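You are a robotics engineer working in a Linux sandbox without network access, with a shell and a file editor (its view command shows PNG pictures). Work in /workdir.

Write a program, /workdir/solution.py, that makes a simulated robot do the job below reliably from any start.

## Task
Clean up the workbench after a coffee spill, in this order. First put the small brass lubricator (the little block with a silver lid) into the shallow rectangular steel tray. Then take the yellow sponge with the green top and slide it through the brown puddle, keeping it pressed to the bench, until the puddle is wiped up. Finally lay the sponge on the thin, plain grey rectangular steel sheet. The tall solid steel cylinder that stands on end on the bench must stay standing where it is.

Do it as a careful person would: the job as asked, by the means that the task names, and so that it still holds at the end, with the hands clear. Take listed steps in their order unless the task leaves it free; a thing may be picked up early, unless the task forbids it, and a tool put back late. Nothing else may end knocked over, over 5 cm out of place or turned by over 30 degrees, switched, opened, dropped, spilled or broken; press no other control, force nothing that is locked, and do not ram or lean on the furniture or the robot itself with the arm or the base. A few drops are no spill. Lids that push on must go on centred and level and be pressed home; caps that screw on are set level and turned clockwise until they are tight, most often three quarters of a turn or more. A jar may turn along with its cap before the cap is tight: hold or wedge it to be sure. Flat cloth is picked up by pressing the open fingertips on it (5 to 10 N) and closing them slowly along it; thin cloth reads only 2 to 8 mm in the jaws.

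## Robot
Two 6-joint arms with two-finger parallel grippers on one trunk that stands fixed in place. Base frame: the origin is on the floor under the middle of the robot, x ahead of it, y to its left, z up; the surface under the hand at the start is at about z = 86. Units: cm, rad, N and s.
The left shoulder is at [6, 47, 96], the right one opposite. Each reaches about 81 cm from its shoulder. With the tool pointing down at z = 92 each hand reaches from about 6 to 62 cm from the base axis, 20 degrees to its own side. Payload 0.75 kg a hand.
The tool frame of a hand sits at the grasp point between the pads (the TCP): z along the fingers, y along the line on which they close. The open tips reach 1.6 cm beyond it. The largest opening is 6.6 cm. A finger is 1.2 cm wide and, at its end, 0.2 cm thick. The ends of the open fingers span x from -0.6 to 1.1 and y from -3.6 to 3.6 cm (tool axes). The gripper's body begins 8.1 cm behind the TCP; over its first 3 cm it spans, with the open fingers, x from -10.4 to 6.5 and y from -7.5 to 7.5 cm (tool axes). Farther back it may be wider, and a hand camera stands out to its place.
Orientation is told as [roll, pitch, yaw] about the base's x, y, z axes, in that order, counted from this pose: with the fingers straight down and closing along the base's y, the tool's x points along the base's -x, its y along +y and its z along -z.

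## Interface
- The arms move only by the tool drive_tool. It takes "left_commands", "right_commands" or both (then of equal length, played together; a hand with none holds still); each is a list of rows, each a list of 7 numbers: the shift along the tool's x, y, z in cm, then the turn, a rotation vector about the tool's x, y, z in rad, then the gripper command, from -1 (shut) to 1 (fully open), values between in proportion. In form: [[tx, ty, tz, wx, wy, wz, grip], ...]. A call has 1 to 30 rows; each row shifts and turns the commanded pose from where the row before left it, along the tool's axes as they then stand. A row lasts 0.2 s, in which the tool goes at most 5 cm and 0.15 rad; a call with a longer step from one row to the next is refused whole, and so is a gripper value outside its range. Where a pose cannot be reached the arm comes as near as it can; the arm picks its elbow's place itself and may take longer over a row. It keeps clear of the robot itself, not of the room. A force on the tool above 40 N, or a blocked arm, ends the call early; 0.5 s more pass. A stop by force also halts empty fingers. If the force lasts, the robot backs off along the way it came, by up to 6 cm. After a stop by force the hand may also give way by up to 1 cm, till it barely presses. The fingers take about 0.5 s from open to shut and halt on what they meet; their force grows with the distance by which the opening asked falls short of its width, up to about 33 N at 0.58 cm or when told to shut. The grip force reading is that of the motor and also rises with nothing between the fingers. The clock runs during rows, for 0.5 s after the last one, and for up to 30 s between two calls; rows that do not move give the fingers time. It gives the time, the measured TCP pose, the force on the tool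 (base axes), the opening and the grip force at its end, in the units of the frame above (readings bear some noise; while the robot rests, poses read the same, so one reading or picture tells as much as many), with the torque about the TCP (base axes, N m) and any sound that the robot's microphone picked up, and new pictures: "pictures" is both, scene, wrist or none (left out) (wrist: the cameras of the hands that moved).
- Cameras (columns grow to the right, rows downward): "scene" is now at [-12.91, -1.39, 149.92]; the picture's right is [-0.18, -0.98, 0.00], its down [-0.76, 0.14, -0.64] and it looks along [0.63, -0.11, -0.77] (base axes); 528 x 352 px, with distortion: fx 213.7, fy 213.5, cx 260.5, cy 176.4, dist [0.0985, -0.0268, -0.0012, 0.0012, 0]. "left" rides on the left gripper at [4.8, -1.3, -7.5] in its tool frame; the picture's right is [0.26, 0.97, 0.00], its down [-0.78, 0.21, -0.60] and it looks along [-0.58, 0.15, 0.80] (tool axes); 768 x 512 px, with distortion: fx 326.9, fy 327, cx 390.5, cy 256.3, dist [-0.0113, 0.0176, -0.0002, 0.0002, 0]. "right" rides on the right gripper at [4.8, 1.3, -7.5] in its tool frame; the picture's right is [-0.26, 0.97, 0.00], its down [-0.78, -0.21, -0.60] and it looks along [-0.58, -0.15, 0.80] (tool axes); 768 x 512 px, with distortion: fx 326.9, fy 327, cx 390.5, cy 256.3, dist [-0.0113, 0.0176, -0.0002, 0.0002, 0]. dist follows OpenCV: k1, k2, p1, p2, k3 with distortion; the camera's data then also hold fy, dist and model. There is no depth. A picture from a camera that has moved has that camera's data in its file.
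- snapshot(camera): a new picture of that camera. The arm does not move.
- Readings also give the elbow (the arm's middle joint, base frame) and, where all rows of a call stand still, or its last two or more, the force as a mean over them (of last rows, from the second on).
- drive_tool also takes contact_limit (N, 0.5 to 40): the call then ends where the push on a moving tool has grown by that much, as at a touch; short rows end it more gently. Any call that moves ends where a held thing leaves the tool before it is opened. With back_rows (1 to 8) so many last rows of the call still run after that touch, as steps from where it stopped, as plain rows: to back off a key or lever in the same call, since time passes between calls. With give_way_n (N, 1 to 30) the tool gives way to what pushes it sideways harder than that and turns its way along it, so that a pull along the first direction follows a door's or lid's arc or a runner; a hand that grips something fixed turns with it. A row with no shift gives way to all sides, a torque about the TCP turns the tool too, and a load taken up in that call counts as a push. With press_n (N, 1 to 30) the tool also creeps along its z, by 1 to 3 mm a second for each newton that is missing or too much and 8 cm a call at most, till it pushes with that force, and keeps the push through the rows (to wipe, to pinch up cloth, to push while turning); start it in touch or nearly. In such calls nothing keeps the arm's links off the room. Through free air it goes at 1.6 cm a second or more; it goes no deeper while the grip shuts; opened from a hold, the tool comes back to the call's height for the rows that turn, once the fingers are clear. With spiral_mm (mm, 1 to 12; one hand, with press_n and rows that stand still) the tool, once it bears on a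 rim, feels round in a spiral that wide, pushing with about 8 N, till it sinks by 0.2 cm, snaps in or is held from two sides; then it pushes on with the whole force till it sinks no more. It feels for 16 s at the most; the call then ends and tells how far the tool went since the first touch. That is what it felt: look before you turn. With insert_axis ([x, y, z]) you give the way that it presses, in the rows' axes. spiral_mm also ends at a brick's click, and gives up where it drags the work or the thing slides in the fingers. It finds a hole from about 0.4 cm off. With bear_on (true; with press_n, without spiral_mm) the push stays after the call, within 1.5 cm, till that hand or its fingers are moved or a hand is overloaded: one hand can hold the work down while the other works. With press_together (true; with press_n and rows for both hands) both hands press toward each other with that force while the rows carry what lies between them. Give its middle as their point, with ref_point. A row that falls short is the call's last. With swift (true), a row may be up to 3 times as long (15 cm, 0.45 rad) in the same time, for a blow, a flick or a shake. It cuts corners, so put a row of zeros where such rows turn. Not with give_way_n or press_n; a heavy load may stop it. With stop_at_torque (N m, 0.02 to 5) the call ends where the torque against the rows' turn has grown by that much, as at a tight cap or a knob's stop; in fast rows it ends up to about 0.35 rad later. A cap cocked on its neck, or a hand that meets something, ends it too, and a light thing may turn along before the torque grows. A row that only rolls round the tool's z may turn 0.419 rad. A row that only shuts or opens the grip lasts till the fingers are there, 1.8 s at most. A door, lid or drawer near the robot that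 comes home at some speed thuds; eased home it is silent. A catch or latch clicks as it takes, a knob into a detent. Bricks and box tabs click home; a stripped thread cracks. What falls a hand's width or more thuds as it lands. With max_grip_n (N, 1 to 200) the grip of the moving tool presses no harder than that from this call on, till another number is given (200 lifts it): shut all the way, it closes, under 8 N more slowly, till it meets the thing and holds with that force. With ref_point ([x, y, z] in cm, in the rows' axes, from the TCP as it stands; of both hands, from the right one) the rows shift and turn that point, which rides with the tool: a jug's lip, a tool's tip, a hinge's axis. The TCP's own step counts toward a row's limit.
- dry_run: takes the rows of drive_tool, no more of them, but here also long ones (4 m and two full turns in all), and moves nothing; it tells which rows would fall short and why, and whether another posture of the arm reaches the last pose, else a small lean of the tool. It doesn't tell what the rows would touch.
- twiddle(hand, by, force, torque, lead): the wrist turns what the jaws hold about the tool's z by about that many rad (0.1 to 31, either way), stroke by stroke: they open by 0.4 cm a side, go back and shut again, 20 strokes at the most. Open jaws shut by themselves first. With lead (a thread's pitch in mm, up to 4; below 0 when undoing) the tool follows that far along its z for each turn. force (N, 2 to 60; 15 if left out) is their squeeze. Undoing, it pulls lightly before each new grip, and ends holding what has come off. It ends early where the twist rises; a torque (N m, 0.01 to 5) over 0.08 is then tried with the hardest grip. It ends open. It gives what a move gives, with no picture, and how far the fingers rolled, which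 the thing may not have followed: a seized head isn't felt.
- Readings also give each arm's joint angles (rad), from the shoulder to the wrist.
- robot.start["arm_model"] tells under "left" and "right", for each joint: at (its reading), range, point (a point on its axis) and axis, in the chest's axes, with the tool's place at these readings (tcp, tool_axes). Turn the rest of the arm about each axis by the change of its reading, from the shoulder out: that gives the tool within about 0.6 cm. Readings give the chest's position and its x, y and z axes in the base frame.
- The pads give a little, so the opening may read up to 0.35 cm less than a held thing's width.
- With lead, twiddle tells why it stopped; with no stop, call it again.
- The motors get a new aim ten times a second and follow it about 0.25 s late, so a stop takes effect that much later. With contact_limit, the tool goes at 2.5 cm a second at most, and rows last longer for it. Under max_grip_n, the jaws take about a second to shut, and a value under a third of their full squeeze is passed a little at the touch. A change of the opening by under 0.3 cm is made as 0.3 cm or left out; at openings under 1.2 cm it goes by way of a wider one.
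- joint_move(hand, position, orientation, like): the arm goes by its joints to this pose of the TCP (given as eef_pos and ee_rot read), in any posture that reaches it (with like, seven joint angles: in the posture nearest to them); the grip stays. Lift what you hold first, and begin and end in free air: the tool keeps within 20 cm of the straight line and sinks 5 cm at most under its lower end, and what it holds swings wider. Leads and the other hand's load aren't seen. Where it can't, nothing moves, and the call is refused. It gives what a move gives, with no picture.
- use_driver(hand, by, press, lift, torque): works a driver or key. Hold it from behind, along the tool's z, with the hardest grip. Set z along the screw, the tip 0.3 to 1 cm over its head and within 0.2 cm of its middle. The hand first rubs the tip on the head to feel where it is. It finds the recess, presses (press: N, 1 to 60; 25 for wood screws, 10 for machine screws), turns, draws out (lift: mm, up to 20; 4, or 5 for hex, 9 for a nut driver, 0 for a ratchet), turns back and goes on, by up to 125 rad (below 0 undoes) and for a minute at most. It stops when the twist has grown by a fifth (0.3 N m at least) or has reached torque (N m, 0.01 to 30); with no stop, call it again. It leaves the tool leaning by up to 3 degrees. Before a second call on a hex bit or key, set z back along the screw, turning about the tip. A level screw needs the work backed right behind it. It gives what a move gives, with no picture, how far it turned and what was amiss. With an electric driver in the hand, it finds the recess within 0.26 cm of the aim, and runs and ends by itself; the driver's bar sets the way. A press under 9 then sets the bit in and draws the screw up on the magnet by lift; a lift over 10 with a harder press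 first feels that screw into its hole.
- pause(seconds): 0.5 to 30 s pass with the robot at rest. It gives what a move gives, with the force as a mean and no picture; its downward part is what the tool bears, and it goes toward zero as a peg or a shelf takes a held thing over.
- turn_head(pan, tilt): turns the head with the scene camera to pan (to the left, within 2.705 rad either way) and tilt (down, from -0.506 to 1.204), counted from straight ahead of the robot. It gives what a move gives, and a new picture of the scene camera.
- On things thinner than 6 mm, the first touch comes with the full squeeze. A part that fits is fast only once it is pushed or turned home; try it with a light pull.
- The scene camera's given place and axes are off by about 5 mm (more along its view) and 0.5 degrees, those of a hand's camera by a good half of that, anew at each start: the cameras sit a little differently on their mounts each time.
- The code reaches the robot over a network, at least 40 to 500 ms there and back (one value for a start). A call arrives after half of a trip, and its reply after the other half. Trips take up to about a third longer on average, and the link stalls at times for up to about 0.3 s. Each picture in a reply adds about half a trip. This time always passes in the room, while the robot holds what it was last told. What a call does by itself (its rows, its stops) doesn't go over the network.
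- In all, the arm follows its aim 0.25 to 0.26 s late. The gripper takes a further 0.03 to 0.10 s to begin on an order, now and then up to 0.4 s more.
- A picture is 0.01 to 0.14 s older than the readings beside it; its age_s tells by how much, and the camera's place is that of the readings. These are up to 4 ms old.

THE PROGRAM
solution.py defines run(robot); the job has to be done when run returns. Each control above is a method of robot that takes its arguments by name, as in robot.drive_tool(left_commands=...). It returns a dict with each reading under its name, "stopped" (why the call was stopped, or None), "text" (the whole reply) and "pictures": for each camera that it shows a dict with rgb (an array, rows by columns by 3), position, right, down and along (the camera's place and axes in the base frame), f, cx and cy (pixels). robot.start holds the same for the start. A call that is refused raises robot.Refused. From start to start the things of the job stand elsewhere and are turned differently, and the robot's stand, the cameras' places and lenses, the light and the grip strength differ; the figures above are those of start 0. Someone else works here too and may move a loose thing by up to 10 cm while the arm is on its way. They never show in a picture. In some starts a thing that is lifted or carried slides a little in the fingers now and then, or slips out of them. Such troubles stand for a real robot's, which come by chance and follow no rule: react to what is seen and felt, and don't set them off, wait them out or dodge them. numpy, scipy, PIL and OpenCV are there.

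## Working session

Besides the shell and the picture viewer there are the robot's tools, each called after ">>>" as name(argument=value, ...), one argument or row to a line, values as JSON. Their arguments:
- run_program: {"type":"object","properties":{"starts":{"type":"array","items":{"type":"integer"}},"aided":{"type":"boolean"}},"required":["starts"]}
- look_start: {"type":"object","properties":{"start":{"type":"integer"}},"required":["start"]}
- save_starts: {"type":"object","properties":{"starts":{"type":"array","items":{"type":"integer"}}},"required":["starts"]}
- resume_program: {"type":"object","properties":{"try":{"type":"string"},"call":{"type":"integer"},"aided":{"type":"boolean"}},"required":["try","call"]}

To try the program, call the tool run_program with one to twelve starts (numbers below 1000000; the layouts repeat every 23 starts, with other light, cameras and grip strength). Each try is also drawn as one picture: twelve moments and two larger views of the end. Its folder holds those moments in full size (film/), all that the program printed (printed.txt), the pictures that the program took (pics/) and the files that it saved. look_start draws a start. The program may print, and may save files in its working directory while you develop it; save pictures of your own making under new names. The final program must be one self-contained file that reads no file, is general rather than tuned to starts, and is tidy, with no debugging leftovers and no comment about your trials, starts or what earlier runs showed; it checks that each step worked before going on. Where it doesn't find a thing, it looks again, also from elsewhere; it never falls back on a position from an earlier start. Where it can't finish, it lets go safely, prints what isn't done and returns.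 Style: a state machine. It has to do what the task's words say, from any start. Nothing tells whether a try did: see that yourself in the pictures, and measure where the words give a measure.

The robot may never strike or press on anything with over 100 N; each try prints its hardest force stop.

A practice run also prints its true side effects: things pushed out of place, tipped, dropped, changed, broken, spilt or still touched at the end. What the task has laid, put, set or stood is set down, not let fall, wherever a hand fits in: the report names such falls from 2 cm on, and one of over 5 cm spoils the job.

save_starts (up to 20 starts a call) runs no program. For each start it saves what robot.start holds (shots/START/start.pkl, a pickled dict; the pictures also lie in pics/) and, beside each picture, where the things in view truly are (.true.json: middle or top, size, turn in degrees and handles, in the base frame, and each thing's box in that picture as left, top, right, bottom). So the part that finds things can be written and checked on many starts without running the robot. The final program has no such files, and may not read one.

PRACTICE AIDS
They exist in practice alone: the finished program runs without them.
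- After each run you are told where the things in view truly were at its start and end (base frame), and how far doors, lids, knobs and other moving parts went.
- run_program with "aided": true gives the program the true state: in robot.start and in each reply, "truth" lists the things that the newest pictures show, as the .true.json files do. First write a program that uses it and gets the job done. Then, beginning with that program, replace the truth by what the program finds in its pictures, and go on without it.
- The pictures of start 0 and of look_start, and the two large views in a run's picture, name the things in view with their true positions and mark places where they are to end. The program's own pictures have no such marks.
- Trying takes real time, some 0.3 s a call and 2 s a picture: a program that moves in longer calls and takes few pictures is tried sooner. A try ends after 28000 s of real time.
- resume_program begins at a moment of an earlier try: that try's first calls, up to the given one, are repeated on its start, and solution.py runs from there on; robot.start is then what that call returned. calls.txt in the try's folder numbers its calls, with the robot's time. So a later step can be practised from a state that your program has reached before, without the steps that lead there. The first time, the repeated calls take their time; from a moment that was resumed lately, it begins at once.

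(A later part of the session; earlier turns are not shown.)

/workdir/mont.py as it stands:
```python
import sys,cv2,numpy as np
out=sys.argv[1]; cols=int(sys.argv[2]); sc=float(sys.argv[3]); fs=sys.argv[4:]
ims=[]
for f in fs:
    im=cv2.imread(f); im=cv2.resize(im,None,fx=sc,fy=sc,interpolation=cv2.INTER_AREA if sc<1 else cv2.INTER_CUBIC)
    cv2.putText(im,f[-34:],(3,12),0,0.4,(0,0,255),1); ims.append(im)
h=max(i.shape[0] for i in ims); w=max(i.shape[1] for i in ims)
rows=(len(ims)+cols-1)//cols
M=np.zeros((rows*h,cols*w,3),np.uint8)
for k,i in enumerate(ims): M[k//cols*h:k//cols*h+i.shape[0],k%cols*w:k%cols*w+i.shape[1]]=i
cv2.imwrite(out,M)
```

View /workdir/v/m1.png

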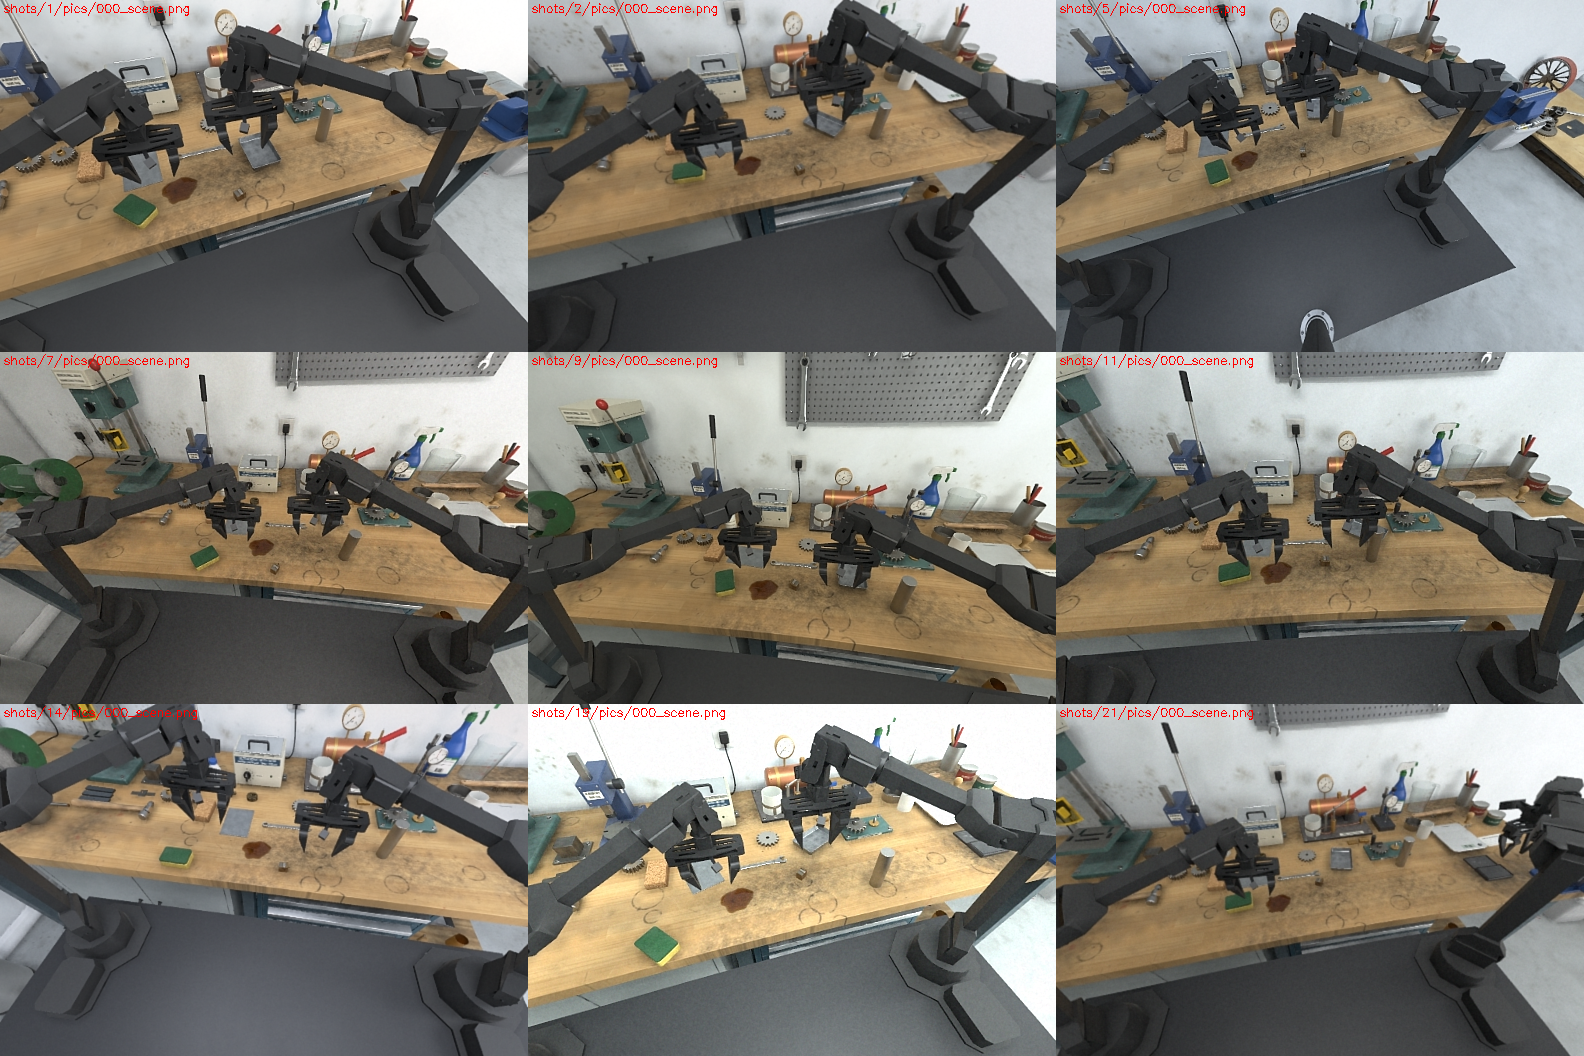

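View /workdir/v/m2.png

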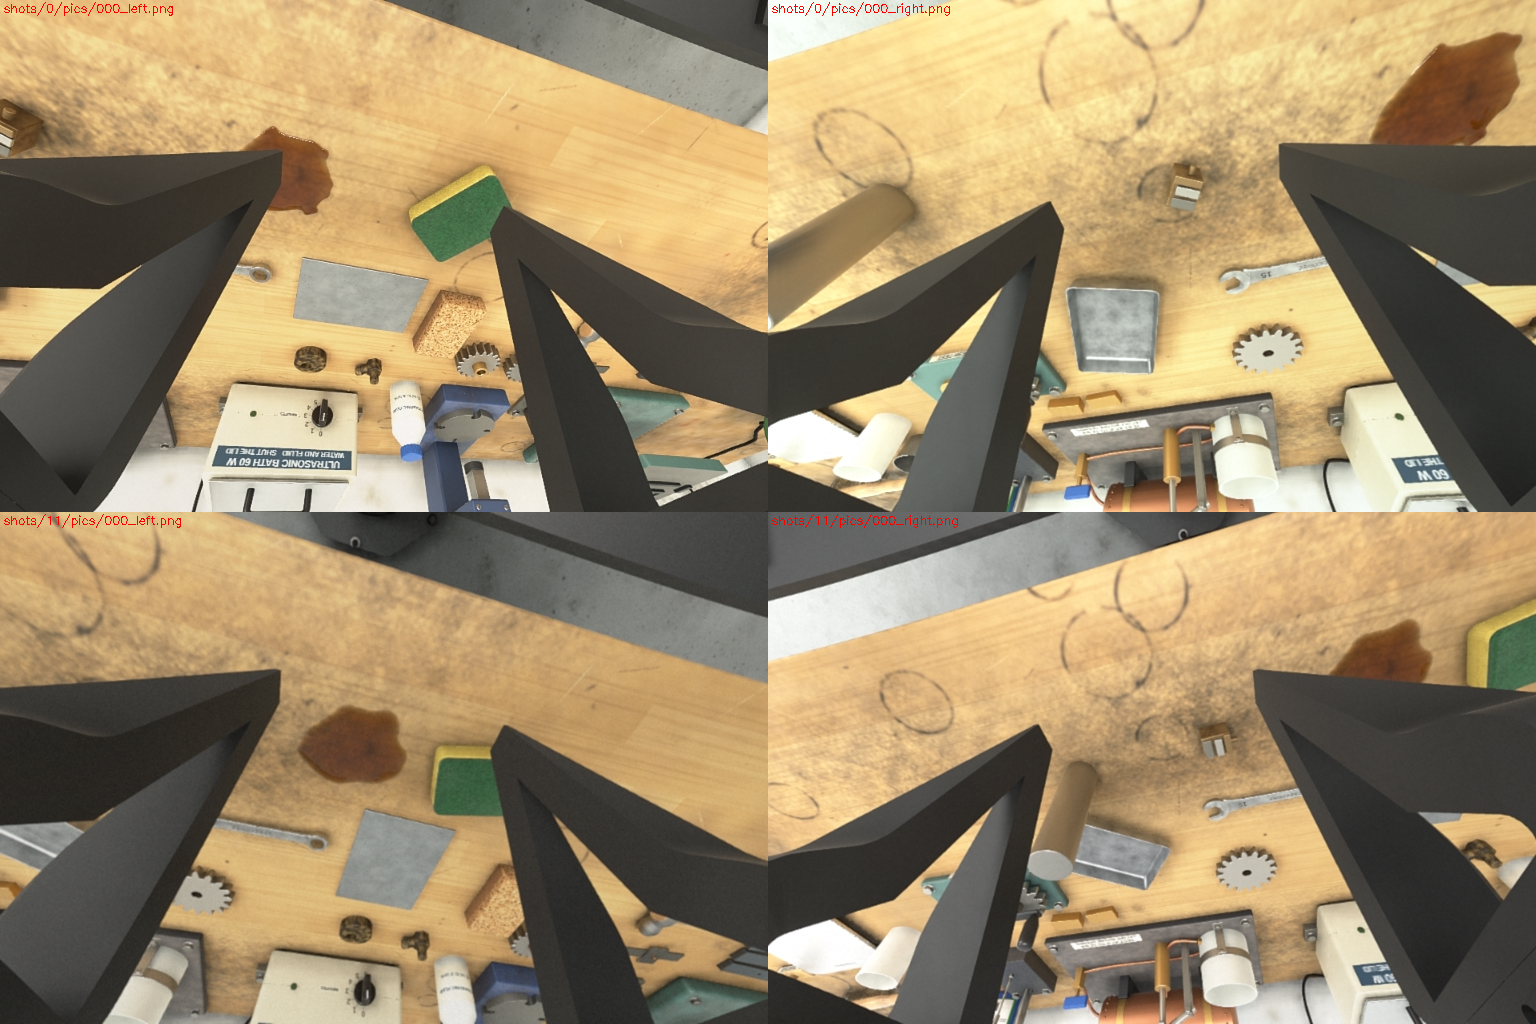

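```bash
cd /workdir; cat > lib0.py <<'E'
import numpy as np, cv2, pickle, time
from scipy.spatial.transform import Rotation as Rot
R0=np.diag([-1.,1,-1])
def tool_R(heading,lean=0,side=0):
    return (Rot.from_euler('z',heading)*Rot.from_euler('y',-lean)*Rot.from_euler('x',side)).as_matrix()@R0
def read(r,h):
    return np.array(r[h+'_eef_pos'],float), Rot.from_euler('xyz',r[h+'_ee_rot']).as_matrix()@R0
def rows(p,R,p1,R1,g,n=None,step=3.0,ang=0.12):
    w=Rot.from_matrix(R.T@R1).as_rotvec()
    if n is None: n=max(1,int(np.ceil(max(np.linalg.norm(p1-p)/step,np.linalg.norm(w)/ang))))
    out=[];Rc=R
    for i in range(n):
        out.append([*map(float,Rc.T@(p1-p)/n),*map(float,w/n),g]); Rc=Rc@Rot.from_rotvec(w/n).as_matrix()
    return out
LOG=[]
class B:
    def __init__(s,robot):
        s.robot=robot; s.r=robot.start; s.cmd={h:read(s.r,h) for h in('left','right')}; s.g={'left':1.,'right':1.}
    def show(s,h,tag=''):
        p,R=read(s.r,h); c,Rc=s.cmd[h]
        print(f"{tag} t={s.r['time']:.1f} {h} p={p} p-cmd={np.round(p-c,2)} rot={np.round(np.degrees(Rot.from_matrix(R@Rc.T).as_rotvec()),2)} F={s.r[h+'_wrist_force']} w={s.r[h+'_gripper_width']} gf={s.r[h+'_grasp_force']} stop={s.r['stopped']}")
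    def go(s,h,p1,R1,g=None,pic='none',tag='',n=None,hold=0,**k):
        if g is not None: s.g[h]=g
        p1=np.array(p1,float)
        rr=rows(*s.cmd[h],p1,R1,s.g[h],n)+[[0]*6+[s.g[h]]]*hold
        while rr:
            s.r=s.robot.drive_tool(**{h+'_commands':rr[:30]},pictures=pic if len(rr)<=30 else 'none',**k); rr=rr[30:]
        s.cmd[h]=(p1,R1); s.show(h,tag); s.keep(tag,h); return s.r
    def keep(s,tag,h=None):
        d={k:v for k,v in s.r.items()}; d['tag']=tag; d['hand']=h; LOG.append(d)
    def save(s):
        pickle.dump(LOG,open('log.pkl','wb'))
def truth(r):
    return {t['name']:t for t in r.get('truth',[])}
E
cat > e1.py <<'E'
def run(robot):
    b=B(robot); T=truth(robot.start); print(list(T)); b.keep('start')
    for h,sg in(('left',1),('right',-1)):
        p,R=b.cmd[h]
        b.go(h,p,R,tag='zero'); b.go(h,p,R,tag='zero')
        b.go(h,[p[0],p[1],112],R,tag='up'); b.go(h,[p[0],p[1],112],R,tag='zero')
        b.go(h,[32,47*sg,113],tool_R(0),tag='park'); print(b.r['text'])
        b.go(h,[32,47*sg,113],tool_R(0),tag='zero');b.go(h,[32,47*sg,113],tool_R(0),tag='zero')
    b.r=robot.turn_head(pan=0.0,tilt=0.85); b.keep('scene'); print(b.r['text'])
    b.r=robot.turn_head(pan=-0.6,tilt=0.45); b.keep('scene')
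    L=T['brass lubricator']; c=np.array(L['centre']); hd=np.radians(L['yaw']+90); 
    rad=np.arctan2(c[1]+47,c[0]-6); hd=rad+((hd-rad+np.pi/2)%np.pi-np.pi/2)
    b.go('right',[c[0],c[1],110],tool_R(hd),pic='wrist',tag='lub')
    b.go('right',[c[0],c[1],100],tool_R(hd),pic='wrist',tag='lub')
    b.go('right',[c[0],c[1],93],tool_R(hd),pic='wrist',tag='lub')
    b.go('right',[c[0],c[1],93],tool_R(hd,0.4),pic='wrist',tag='lub')
    b.go('right',[c[0],c[1],93],tool_R(hd+1.57,0.4),pic='wrist',tag='lub')
    b.go('right',[c[0],c[1],110],tool_R(hd),tag='up')
    b.go('right',[32,-47,113],tool_R(0),tag='park')
    S=T['sponge']; c=np.array(S['centre']); q=np.array(S['corners'])[:,:2]; e=max([q[1]-q[0],q[2]-q[1]],key=np.linalg.norm)
    hd=np.arctan2(e[1],e[0]); rad=np.arctan2(c[1]-47,c[0]-6); hd=rad+((hd-rad+np.pi/2)%np.pi-np.pi/2)
    b.go('left',[c[0],c[1],110],tool_R(hd),pic='wrist',tag='sp')
    b.go('left',[c[0],c[1],100],tool_R(hd),pic='wrist',tag='sp')
    b.go('left',[c[0],c[1],94],tool_R(hd),pic='wrist',tag='sp')
    b.go('left',[c[0],c[1],94],tool_R(hd,0.35),pic='wrist',tag='sp')
    b.go('left',[c[0],c[1],100],tool_R(hd,0.35),pic='wrist',tag='sp')
    b.go('left',[c[0],c[1],100],tool_R(hd,0.35),g=-1.,hold=4,pic='wrist',tag='sp')
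    b.save()
E
cat lib0.py e1.py > solution.py
```

```text
(no output)
```

>>> run_program(
  starts=[0],
  aided=true,
)

```text
start 0: the program ran to its end; ended at 50 s after 29 calls; force stops 0; side effects: sponge was laid on the spill, not wiped over it; picture: runs/003_start0/film.png
truly, at the start (base frame, cm): brass lubricator middle [39.1, -15.4, 87.5], turned 62.0 degrees; steel parts tray middle [55.6, -27.6, 87.1], turned -18.0 degrees; sponge middle [38.0, 23.9, 87.6]; steel tender panel middle [54.1, 16.4, 86.1], turned -90.0 degrees; steel billet middle [34.6, -42.6, 93.0], turned -75.0 degrees; 15 mm spanner middle [52.0, -4.5, 86.4], turned -88.0 degrees; new change gear middle [65.0, -10.0, 86.6], turned -90.0 degrees; sanding block middle [55.5, 29.5, 87.5], turned -2.0 degrees; top tool chest drawer middle [41.6, -29.0, 66.5], slid to 0.0 (shut 0.0, open 37.5); mesh rig crank middle [61.0, -44.1, 90.0], turned to 0.0 degrees (shut 0.0, open 360.0)
truly, at the end (base frame, cm): brass lubricator middle [39.1, -15.4, 87.5], turned 62.0 degrees; steel parts tray middle [55.6, -27.6, 87.1], turned -18.0 degrees; sponge middle [38.0, 23.9, 87.6]; steel tender panel middle [54.1, 16.4, 86.1], turned -90.0 degrees; steel billet middle [34.6, -42.6, 93.0], turned -75.0 degrees; sanding block middle [55.5, 29.5, 87.5], turned -2.0 degrees; bronze bush middle [63.0, 38.0, 88.2], slid to 0.0 (shut 0.0, open 1.3); gear with a started bush middle [63.0, 38.0, 87.0], turned -90.0 degrees; sooty clack valve middle [68.4, 21.2, 87.8], turned -60.0 degrees; oily eccentric middle [68.0, 12.0, 86.8], turned -40.0 degrees; 15 mm spanner middle [52.0, -4.5, 86.4], turned -88.0 degrees; gear with a started bush middle [63.0, 47.0, 87.0],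 turned -90.0 degrees; mesh rig crank middle [61.0, -44.1, 90.0], turned to 0.0 degrees (shut 0.0, open 360.0); cleaning fluid cap middle [75.0, 29.5, 96.6], turned -80.0 degrees; cleaning fluid bottle middle [75.0, 29.5, 91.5], turned -80.0 degrees; bath timer middle [75.8, 15.5, 91.2], turned to 0.0 degrees (shut 0.0, open 180.0)
truly, parts that move: top tool chest drawer slides from 0 (shut) to 375 (open) mm: 0 at the start, 0 to 0 on the way, 0 at the end; mesh rig crank turns from 0 (shut) to 360 (open) degrees: 0 at the start, 0 to 0 on the way, 0 at the end; bronze bush slides from 0 (shut) to 13 (open) mm: 0 at the start, 0 to 0 on the way, 0 at the end; spoke's cross strip turns from 0 (shut) to 360 (open) degrees: 0 at the start, 0 to 0 on the way, 0 at the end; second tool chest drawer slides from 0 (shut) to 375 (open) mm: 0 at the start, 0 to 0 on the way, 0 at the end; bath timer turns from 0 (shut) to 180 (open) degrees: 0 at the start, 0 to 0 on the way, 0 at the end
F=[10.0, 0.2, 5.0] w=6.6 gf=0.0 stop=None
time: 19.3
left_eef_pos: [31.91, 47.08, 112.73]
left_ee_rot: [-0.014, 0.011, 0.003]
left_wrist_force: [5.6, -0.1, 3.3]
left_torque: [0.04, 0.19, 0.06]
left_gripper_width: 6.6
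left_grasp_force: 0.1
left_joint angles: [-0.014, -0.3, 0.0, 1.66, 0.014, 1.794, -0.009]
left_elbow: [2.81, 47.0, 126.4]
right_eef_pos: [32.31, -47.2, 112.78]
right_ee_rot: [0.014, 0.014, -0.002]
right_wrist_force: [9.5, 1.2, 5.4]
right_torque: [-0.1, 0.04, -0.04]
right_gripper_width: 6.6
right_grasp_force: 0.0
right_joint angles: [-0.017, -0.286, 0.0, 1.646, 0.014, 1.796, -0.014]
right_elbow: [3.19, -46.99, 126.51]
chest position: [-0.0, 0.0, 96.01]
chest axes: [[1.0, 0.0, 0.0], [0.0, 1.0, 0.0], [0.0, 0.0, 1.0]]
head pan, tilt: [0.002, 0.85]
lub t=24.2 right p=[ 39.05 -15.95 110.36] p-cmd=[-0.05 -0.55  0.36] rot=[ 0.51 -0.14 -0.19] F=[-14.6, -14.7, -12.8] w=6.6 gf=0.1 stop=None
lub t=25.9 right p=[ 39.38 -15.35  99.32] p-cmd=[ 0.28  0.05 -0.68] rot=[-0.74  1.17 -0.18] F=[15.8, 12.9, 4.0] w=6.6 gf=0.1 stop=None
lub t=27.3 right p=[ 39.3  -15.33  94.04] p-cmd=[0.2  0.07 1.04] rot=[ 0.71 -0.38 -0.19] F=[2.0, 1.3, 6.3] w=6.6 gf=0.0 stop=None
lub t=29.0 right p=[ 39.2  -15.43  92.11] p-cmd=[ 0.1  -0.03 -0.89] rot=[-0.84  1.35 -0.47] F=[11.5, 16.2, -1.5] w=6.6 gf=0.0 stop=None
lub t=32.7 right p=[ 38.91 -15.54  92.41] p-cmd=[-0.19 -0.14 -0.59] rot=[-0.58  0.61  0.09] F=[-4.1, -3.1, -6.8] w=6.6 gf=0.0 stop=None
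up t=36.3 right p=[ 38.93 -15.45 110.28] p-cmd=[-0.17 -0.05  0.28] rot=[ 0.55 -0.42  0.38] F=[-15.7, -14.5, -12.9] w=6.6 gf=0.2 stop=None
park t=39.3 right p=[ 32.36 -47.14 112.59] p-cmd=[ 0.36 -0.14 -0.41] rot=[ 0.92  0.4  -0.  ] F=[13.7, 0.2, 6.0] w=6.6 gf=0.0 stop=None
sp t=41.8 left p=[ 37.8   24.19 110.07] p-cmd=[-0.2   0.29  0.07] rot=[-0.58  0.2   0.55] F=[-13.0, 9.5, -11.3] w=6.6 gf=0.0 stop=None
sp t=43.6 left p=[ 37.96  23.87 100.41] p-cmd=[-0.04 -0.03  0.41] rot=[-0.74  0.11  0.26] F=[5.0, -2.8, 6.5] w=6.6 gf=0.0 stop=None
sp t=44.8 left p=[38.1  23.67 94.73] p-cmd=[ 0.1  -0.23  0.73] rot=[-0.99 -0.36  0.26] F=[3.2, -1.4, 5.7] w=6.6 gf=0.0 stop=None
sp t=46.3 left p=[38.02 23.72 93.57] p-cmd=[ 0.02 -0.18 -0.43] rot=[ 0.41  1.46 -0.25] F=[12.8, -9.6, -0.2] w=6.6 gf=0.0 stop=None
sp t=47.5 left p=[37.82 24.05 98.8 ] p-cmd=[-0.18  0.15 -1.2 ] rot=[ 0.37  1.58 -0.17] F=[-0.4, 0.1, -8.8] w=6.6 gf=0.0 stop=None
sp t=49.8 left p=[37.83 24.11 98.99] p-cmd=[-0.17  0.21 -1.01] rot=[0.44 1.67 0.  ] F=[0.2, -1.1, -7.4] w=0.0 gf=25.7 stop=None
```

```bash
cd /workdir; ls runs/003_start0 runs/003_start0/pics; grep -E "^(zero|up|park)" runs/003_start0/printed.txt; cd runs/003_start0/pics; python3 ../../../mont.py /workdir/v/m1.png 2 1 $(ls *_right.png | tail -4); python3 ../../../mont.py /workdir/v/m2.png 2 1 $(ls *_left.png | tail -4);  python3 ../../../mont.py /workdir/v/m3.png 1 2 $(ls *_scene.png | tail -2)
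```

```text
runs/003_start0:
calls.txt
film
film.png
log.pkl
pics
printed.txt
solution.py

runs/003_start0/pics:
000_left.json
000_left.png
000_right.json
000_right.png
000_scene.json
000_scene.png
017_scene.json
017_scene.png
018_scene.json
018_scene.png
019_right.json
019_right.png
020_right.json
020_right.png
021_right.json
021_right.png
023_right.json
023_right.png
024_right.json
024_right.png
029_left.json
029_left.png
030_left.json
030_left.png
031_left.json
031_left.png
033_left.json
033_left.png
034_left.json
034_left.png
035_left.json
035_left.png
zero t=0.9 left p=[ 26.86  11.04 109.48] p-cmd=[ 0.01 -0.03 -0.01] rot=[-0.06  0.    0.  ] F=[5.5, -9.1, 7.5] w=6.6 gf=0.0 stop=None
zero t=1.8 left p=[ 26.86  11.04 109.46] p-cmd=[ 0.01 -0.03 -0.03] rot=[-0.06  0.    0.  ] F=[5.5, -7.9, 6.6] w=6.6 gf=0.1 stop=None
up t=2.8 left p=[ 26.66  11.42 112.15] p-cmd=[-0.19  0.35  0.15] rot=[-0.52 -0.17  0.  ] F=[-9.8, 16.9, -13.9] w=6.6 gf=0.1 stop=None
zero t=3.8 left p=[ 26.66  11.42 112.17] p-cmd=[-0.19  0.35  0.17] rot=[-0.29 -0.06  0.  ] F=[-9.3, 16.0, -13.1] w=6.6 gf=0.2 stop=None
park t=7.1 left p=[ 31.93  46.97 112.64] p-cmd=[-0.07 -0.03 -0.36] rot=[-0.63  0.92  0.01] F=[-1.5, -0.7, -7.0] w=6.6 gf=0.1 stop=None
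zero t=8.0 left p=[ 31.93  47.06 112.65] p-cmd=[-0.07  0.06 -0.35] rot=[-0.8   0.8   0.06] F=[0.4, -0.6, -4.0] w=6.6 gf=0.1 stop=None
zero t=9.0 left p=[ 31.93  47.06 112.66] p-cmd=[-0.07  0.06 -0.34] rot=[-0.8   0.8   0.06] F=[1.2, -0.5, -4.0] w=6.6 gf=0.1 stop=None
zero t=9.9 right p=[ 31.79 -15.57 106.88] p-cmd=[0.   0.02 0.06] rot=[ 0.11  0.   -0.  ] F=[-0.4, -1.5, -1.4] w=6.6 gf=0.1 stop=None
zero t=10.8 right p=[ 31.79 -15.57 106.89] p-cmd=[0.   0.02 0.07] rot=[ 0.11  0.   -0.  ] F=[-1.2, -2.1, -1.7] w=6.6 gf=0.0 stop=None
up t=12.1 right p=[ 31.7  -15.7  112.33] p-cmd=[-0.09 -0.11  0.33] rot=[ 0.4  -0.17 -0.  ] F=[-11.2, -14.2, -12.2] w=6.6 gf=0.1 stop=None
zero t=13.0 right p=[ 31.72 -15.68 112.41] p-cmd=[-0.07 -0.09  0.41] rot=[ 0.4  -0.29 -0.  ] F=[-10.0, -13.1, -12.0] w=6.6 gf=0.1 stop=None
park t=16.1 right p=[ 32.4  -47.17 112.79] p-cmd=[ 0.4  -0.17 -0.21] rot=[ 0.69  0.8  -0.  ] F=[12.7, 1.2, 6.2] w=6.6 gf=0.0 stop=None
zero t=17.0 right p=[ 32.33 -47.19 112.79] p-cmd=[ 0.33 -0.19 -0.21] rot=[ 0.8   0.8  -0.12] F=[11.9, 0.9, 7.1] w=6.6 gf=0.0 stop=None
zero t=17.9 right p=[ 32.32 -47.2  112.79] p-cmd=[ 0.32 -0.2  -0.21] rot=[ 0.8   0.8  -0.12] F=[10.0, 0.2, 5.0] w=6.6 gf=0.0 stop=None
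up t=36.3 right p=[ 38.93 -15.45 110.28] p-cmd=[-0.17 -0.05  0.28] rot=[ 0.55 -0.42  0.38] F=[-15.7, -14.5, -12.9] w=6.6 gf=0.2 stop=None
park t=39.3 right p=[ 32.36 -47.14 112.59] p-cmd=[ 0.36 -0.14 -0.41] rot=[ 0.92  0.4  -0.  ] F=[13.7, 0.2, 6.0] w=6.6 gf=0.0 stop=None
```

View /workdir/v/m1.png

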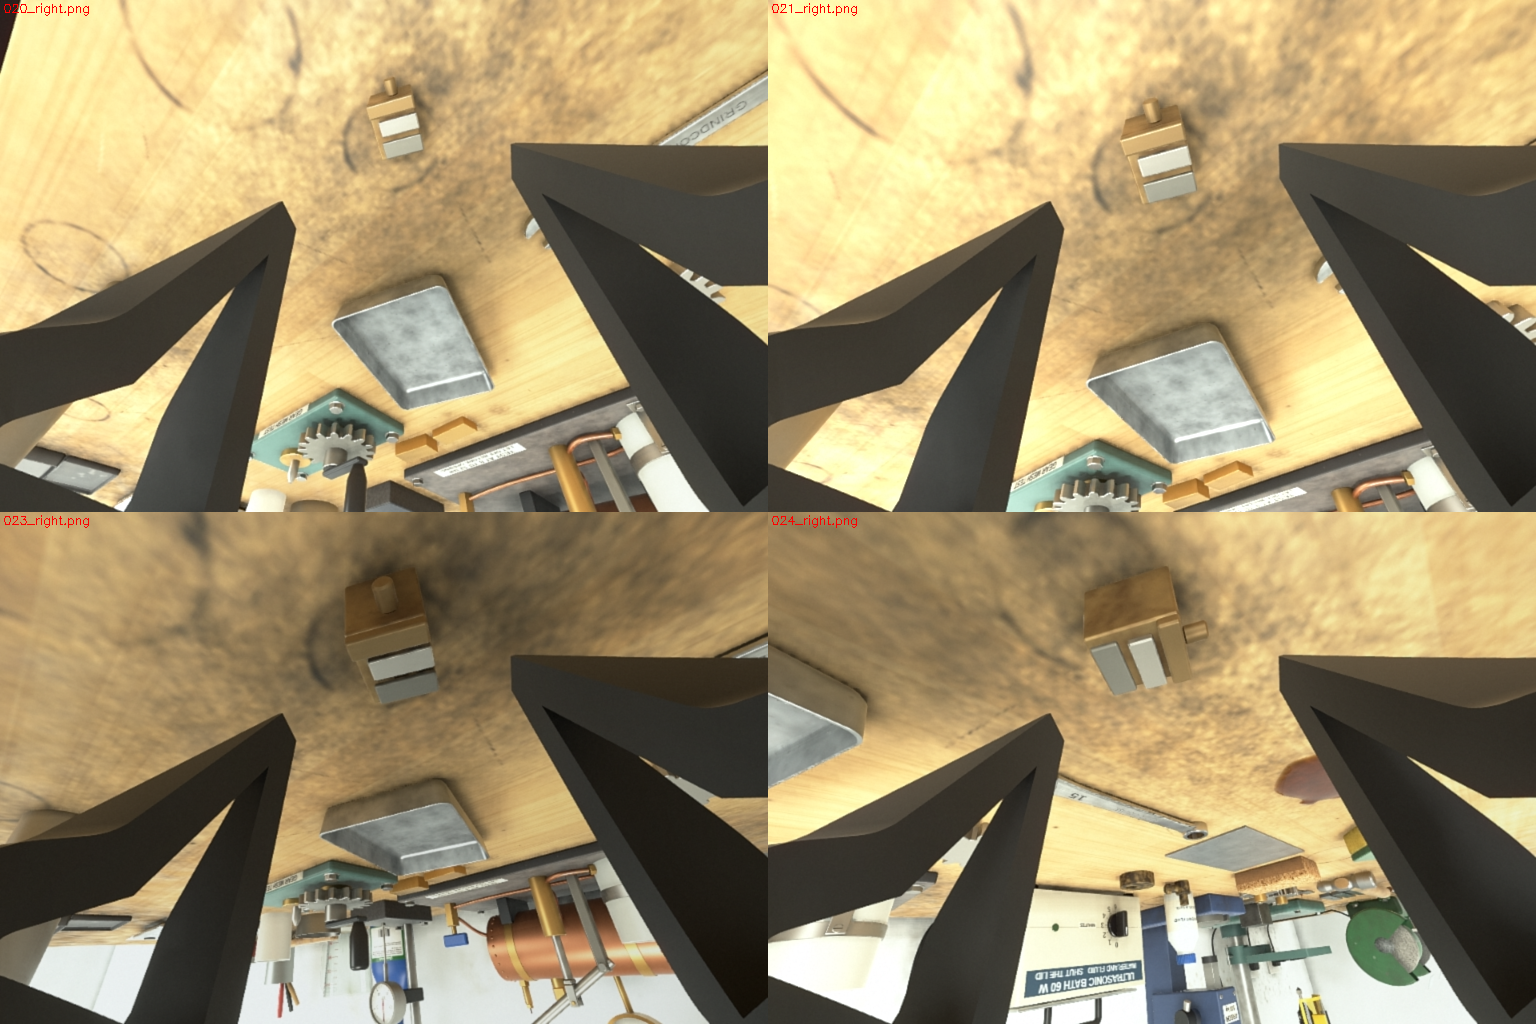

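View /workdir/v/m2.png

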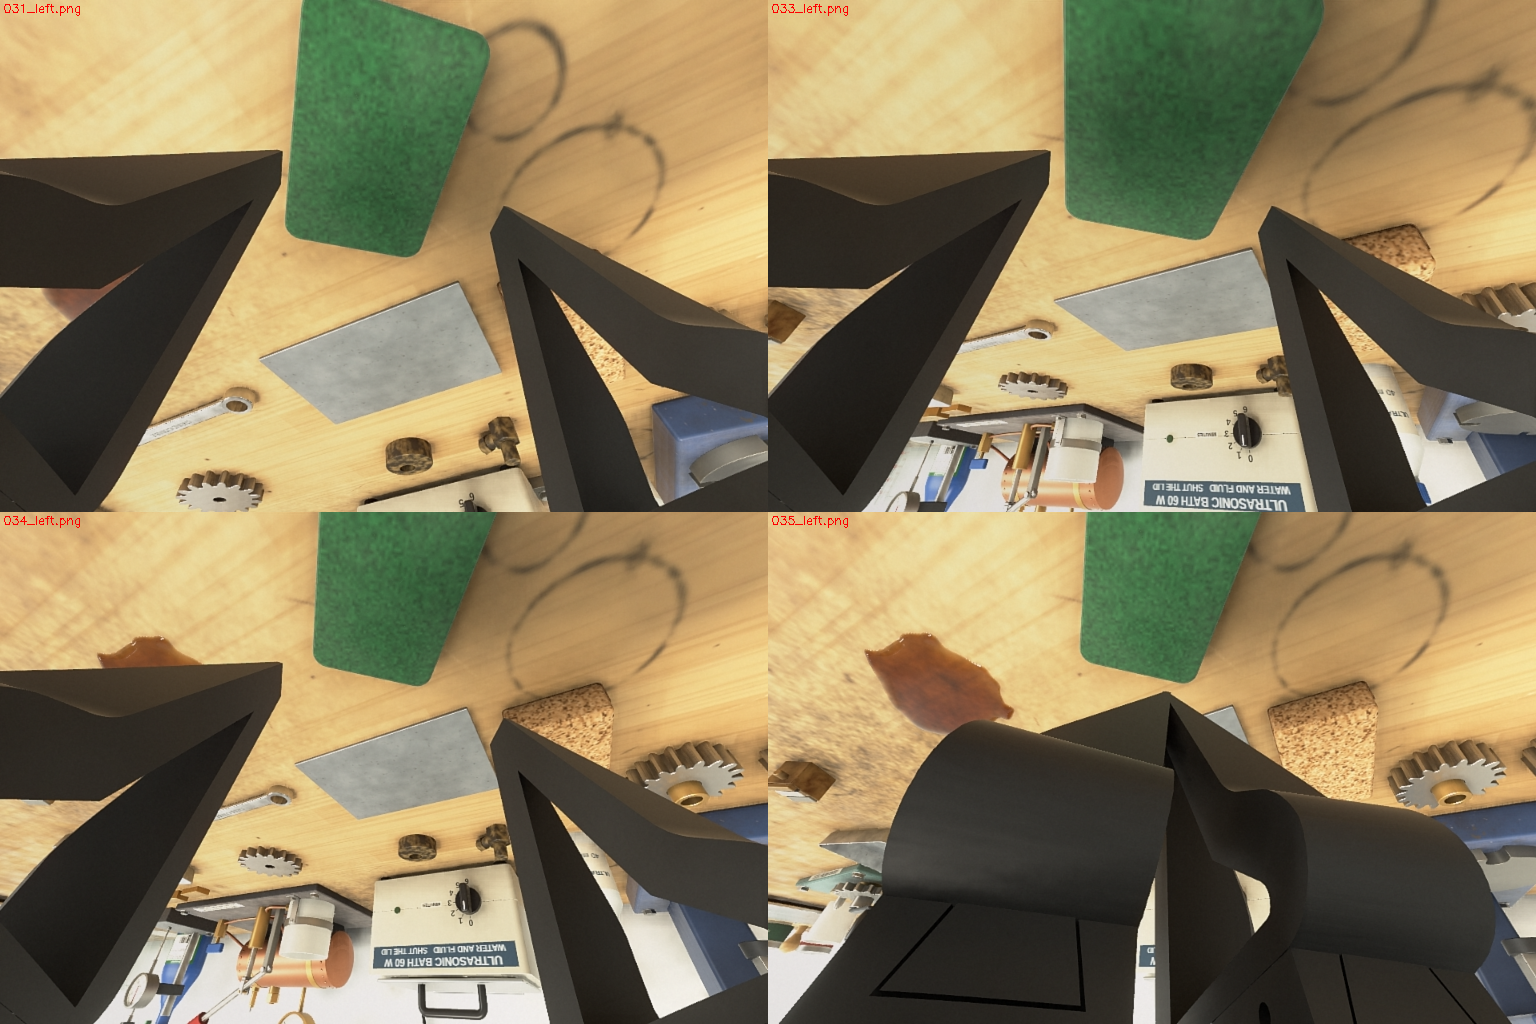

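View /workdir/v/m3.png

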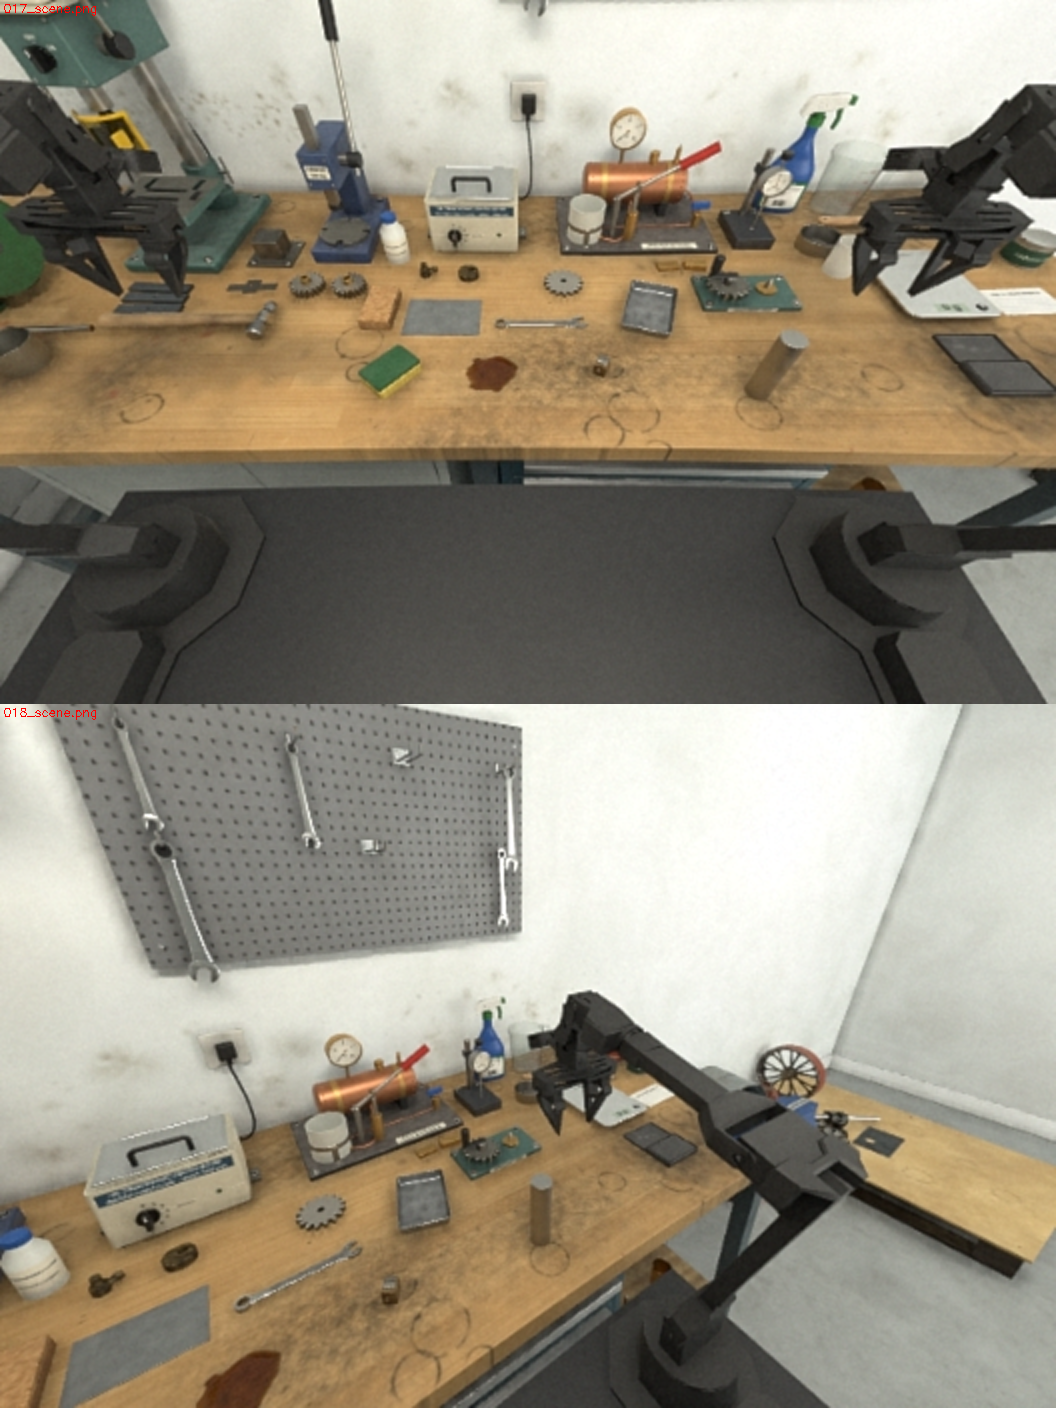

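```bash
cd /workdir; cat > dev.py <<'E'
import numpy as np, cv2, pickle, json, glob
from scipy.spatial.transform import Rotation as Rot
from scipy.optimize import least_squares
np.set_printoptions(precision=2,suppress=True,linewidth=200)
class Cam:
    def __init__(s,d):
        s.rgb=d['rgb']; s.p=np.array(d['position'],float)
        R=np.array([d['right'],d['down'],d['along']],float).T
        s.R=Rot.from_matrix(R).as_matrix()
        s.K=np.array([[d['f'],0,d['cx']],[0,d.get('fy',d['f']),d['cy']],[0,0,1.]]); s.dist=np.array(d.get('dist',np.zeros(5)),float)
    def proj(s,P,R=None,p=None):
        R=s.R if R is None else R; p=s.p if p is None else p
        q=(np.asarray(P,float)-p)@R; z=np.maximum(q[...,2],1e-3); x=np.clip(q[...,0]/z,-1.8,1.8); y=np.clip(q[...,1]/z,-1.8,1.8)
        k1,k2,p1,p2,k3=s.dist; r2=x*x+y*y; r2=np.minimum(r2,2.6); g=1+r2*(k1+r2*(k2+r2*k3))
        return np.stack([s.K[0,0]*(x*g+2*p1*x*y+p2*(r2+2*x*x))+s.K[0,2],s.K[1,1]*(y*g+p1*(r2+2*y*y)+2*p2*x*y)+s.K[1,2]],-1)
    def rays(s,uv):
        n=cv2.undistortPoints(np.asarray(uv,float).reshape(-1,1,2),s.K,s.dist).reshape(-1,2)
        return np.c_[n,np.ones(len(n))]
    def hit(s,uv,z):
        d=s.rays(uv)@s.R.T; return s.p+d*((z-s.p[2])/d[:,2])[:,None]
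    def ortho(s,x0,x1,y0,y1,res,z=86,img=None):
        X,Y=np.meshgrid(np.arange(x1,x0,-res),np.arange(y1,y0,-res),indexing='ij')
        uv=s.proj(np.stack([X,Y,np.full_like(X,z,dtype=float)],-1)).astype(np.float32)
        return cv2.remap(s.rgb if img is None else img,uv[...,0],uv[...,1],cv2.INTER_LINEAR)
def save(f,rgb): cv2.imwrite(f,rgb[...,::-1] if rgb.ndim==3 else rgb)
def shot(s):
    d=pickle.load(open(f'shots/{s}/start.pkl','rb')); th={}
    for c in ['scene','left','right']:
        for t in json.load(open(f'shots/{s}/pics/000_{c}.true.json'))['things']: th[t['name']]=t
    return d,th
def rect(c,size,yaw,z):
    a=np.radians(yaw); u=np.array([np.cos(a),np.sin(a),0]); v=np.array([-np.sin(a),np.cos(a),0])
    c=np.array([c[0],c[1],z]); return np.array([c+i*u*size[0]/2+j*v*size[1]/2 for i,j in((1,1),(-1,1),(-1,-1),(1,-1))])
E
cat > t1.py <<'E'
from dev import *
# true pose from the sheet's outline and the sponge's top outline in left-hand pictures
L=pickle.load(open('runs/003_start0/log.pkl','rb'))
T={t['name']:t for t in L[0]['truth']}
sh=rect(T['steel tender panel']['centre'],[16,11],T['steel tender panel']['yaw'],86.3)
print(sh)
ims=[]
for r in L:
    for c,pic in r.get('pictures',{}).items():
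        if c=='scene' and r['tag']!='scene': continue
        cam=Cam(pic)
        if c=='left' or c=='scene':
            o=cam.ortho(20,70,-5,45,0.125).copy()
            uv=np.c_[(45-sh[:,1])/0.125,(70-sh[:,0])/0.125].astype(np.int32); cv2.polylines(o,[uv],True,(255,0,0),1)
            q=np.array(T['sponge']['corners']); q[:,2]=89.2; q=cam.hit(cam.proj(q),86)
            uv=np.c_[(45-q[:,1])/0.125,(70-q[:,0])/0.125].astype(np.int32); cv2.polylines(o,[uv],True,(255,0,0),1)
            ims.append(o)
ims=ims[:2]+ims[3:]
save('v/m1.png',np.vstack([np.hstack(ims[:4]),np.hstack(ims[4:8])]))
E
python3 t1.py
```

```text
[[59.6  8.4 86.3]
 [59.6 24.4 86.3]
 [48.6 24.4 86.3]
 [48.6  8.4 86.3]]
```

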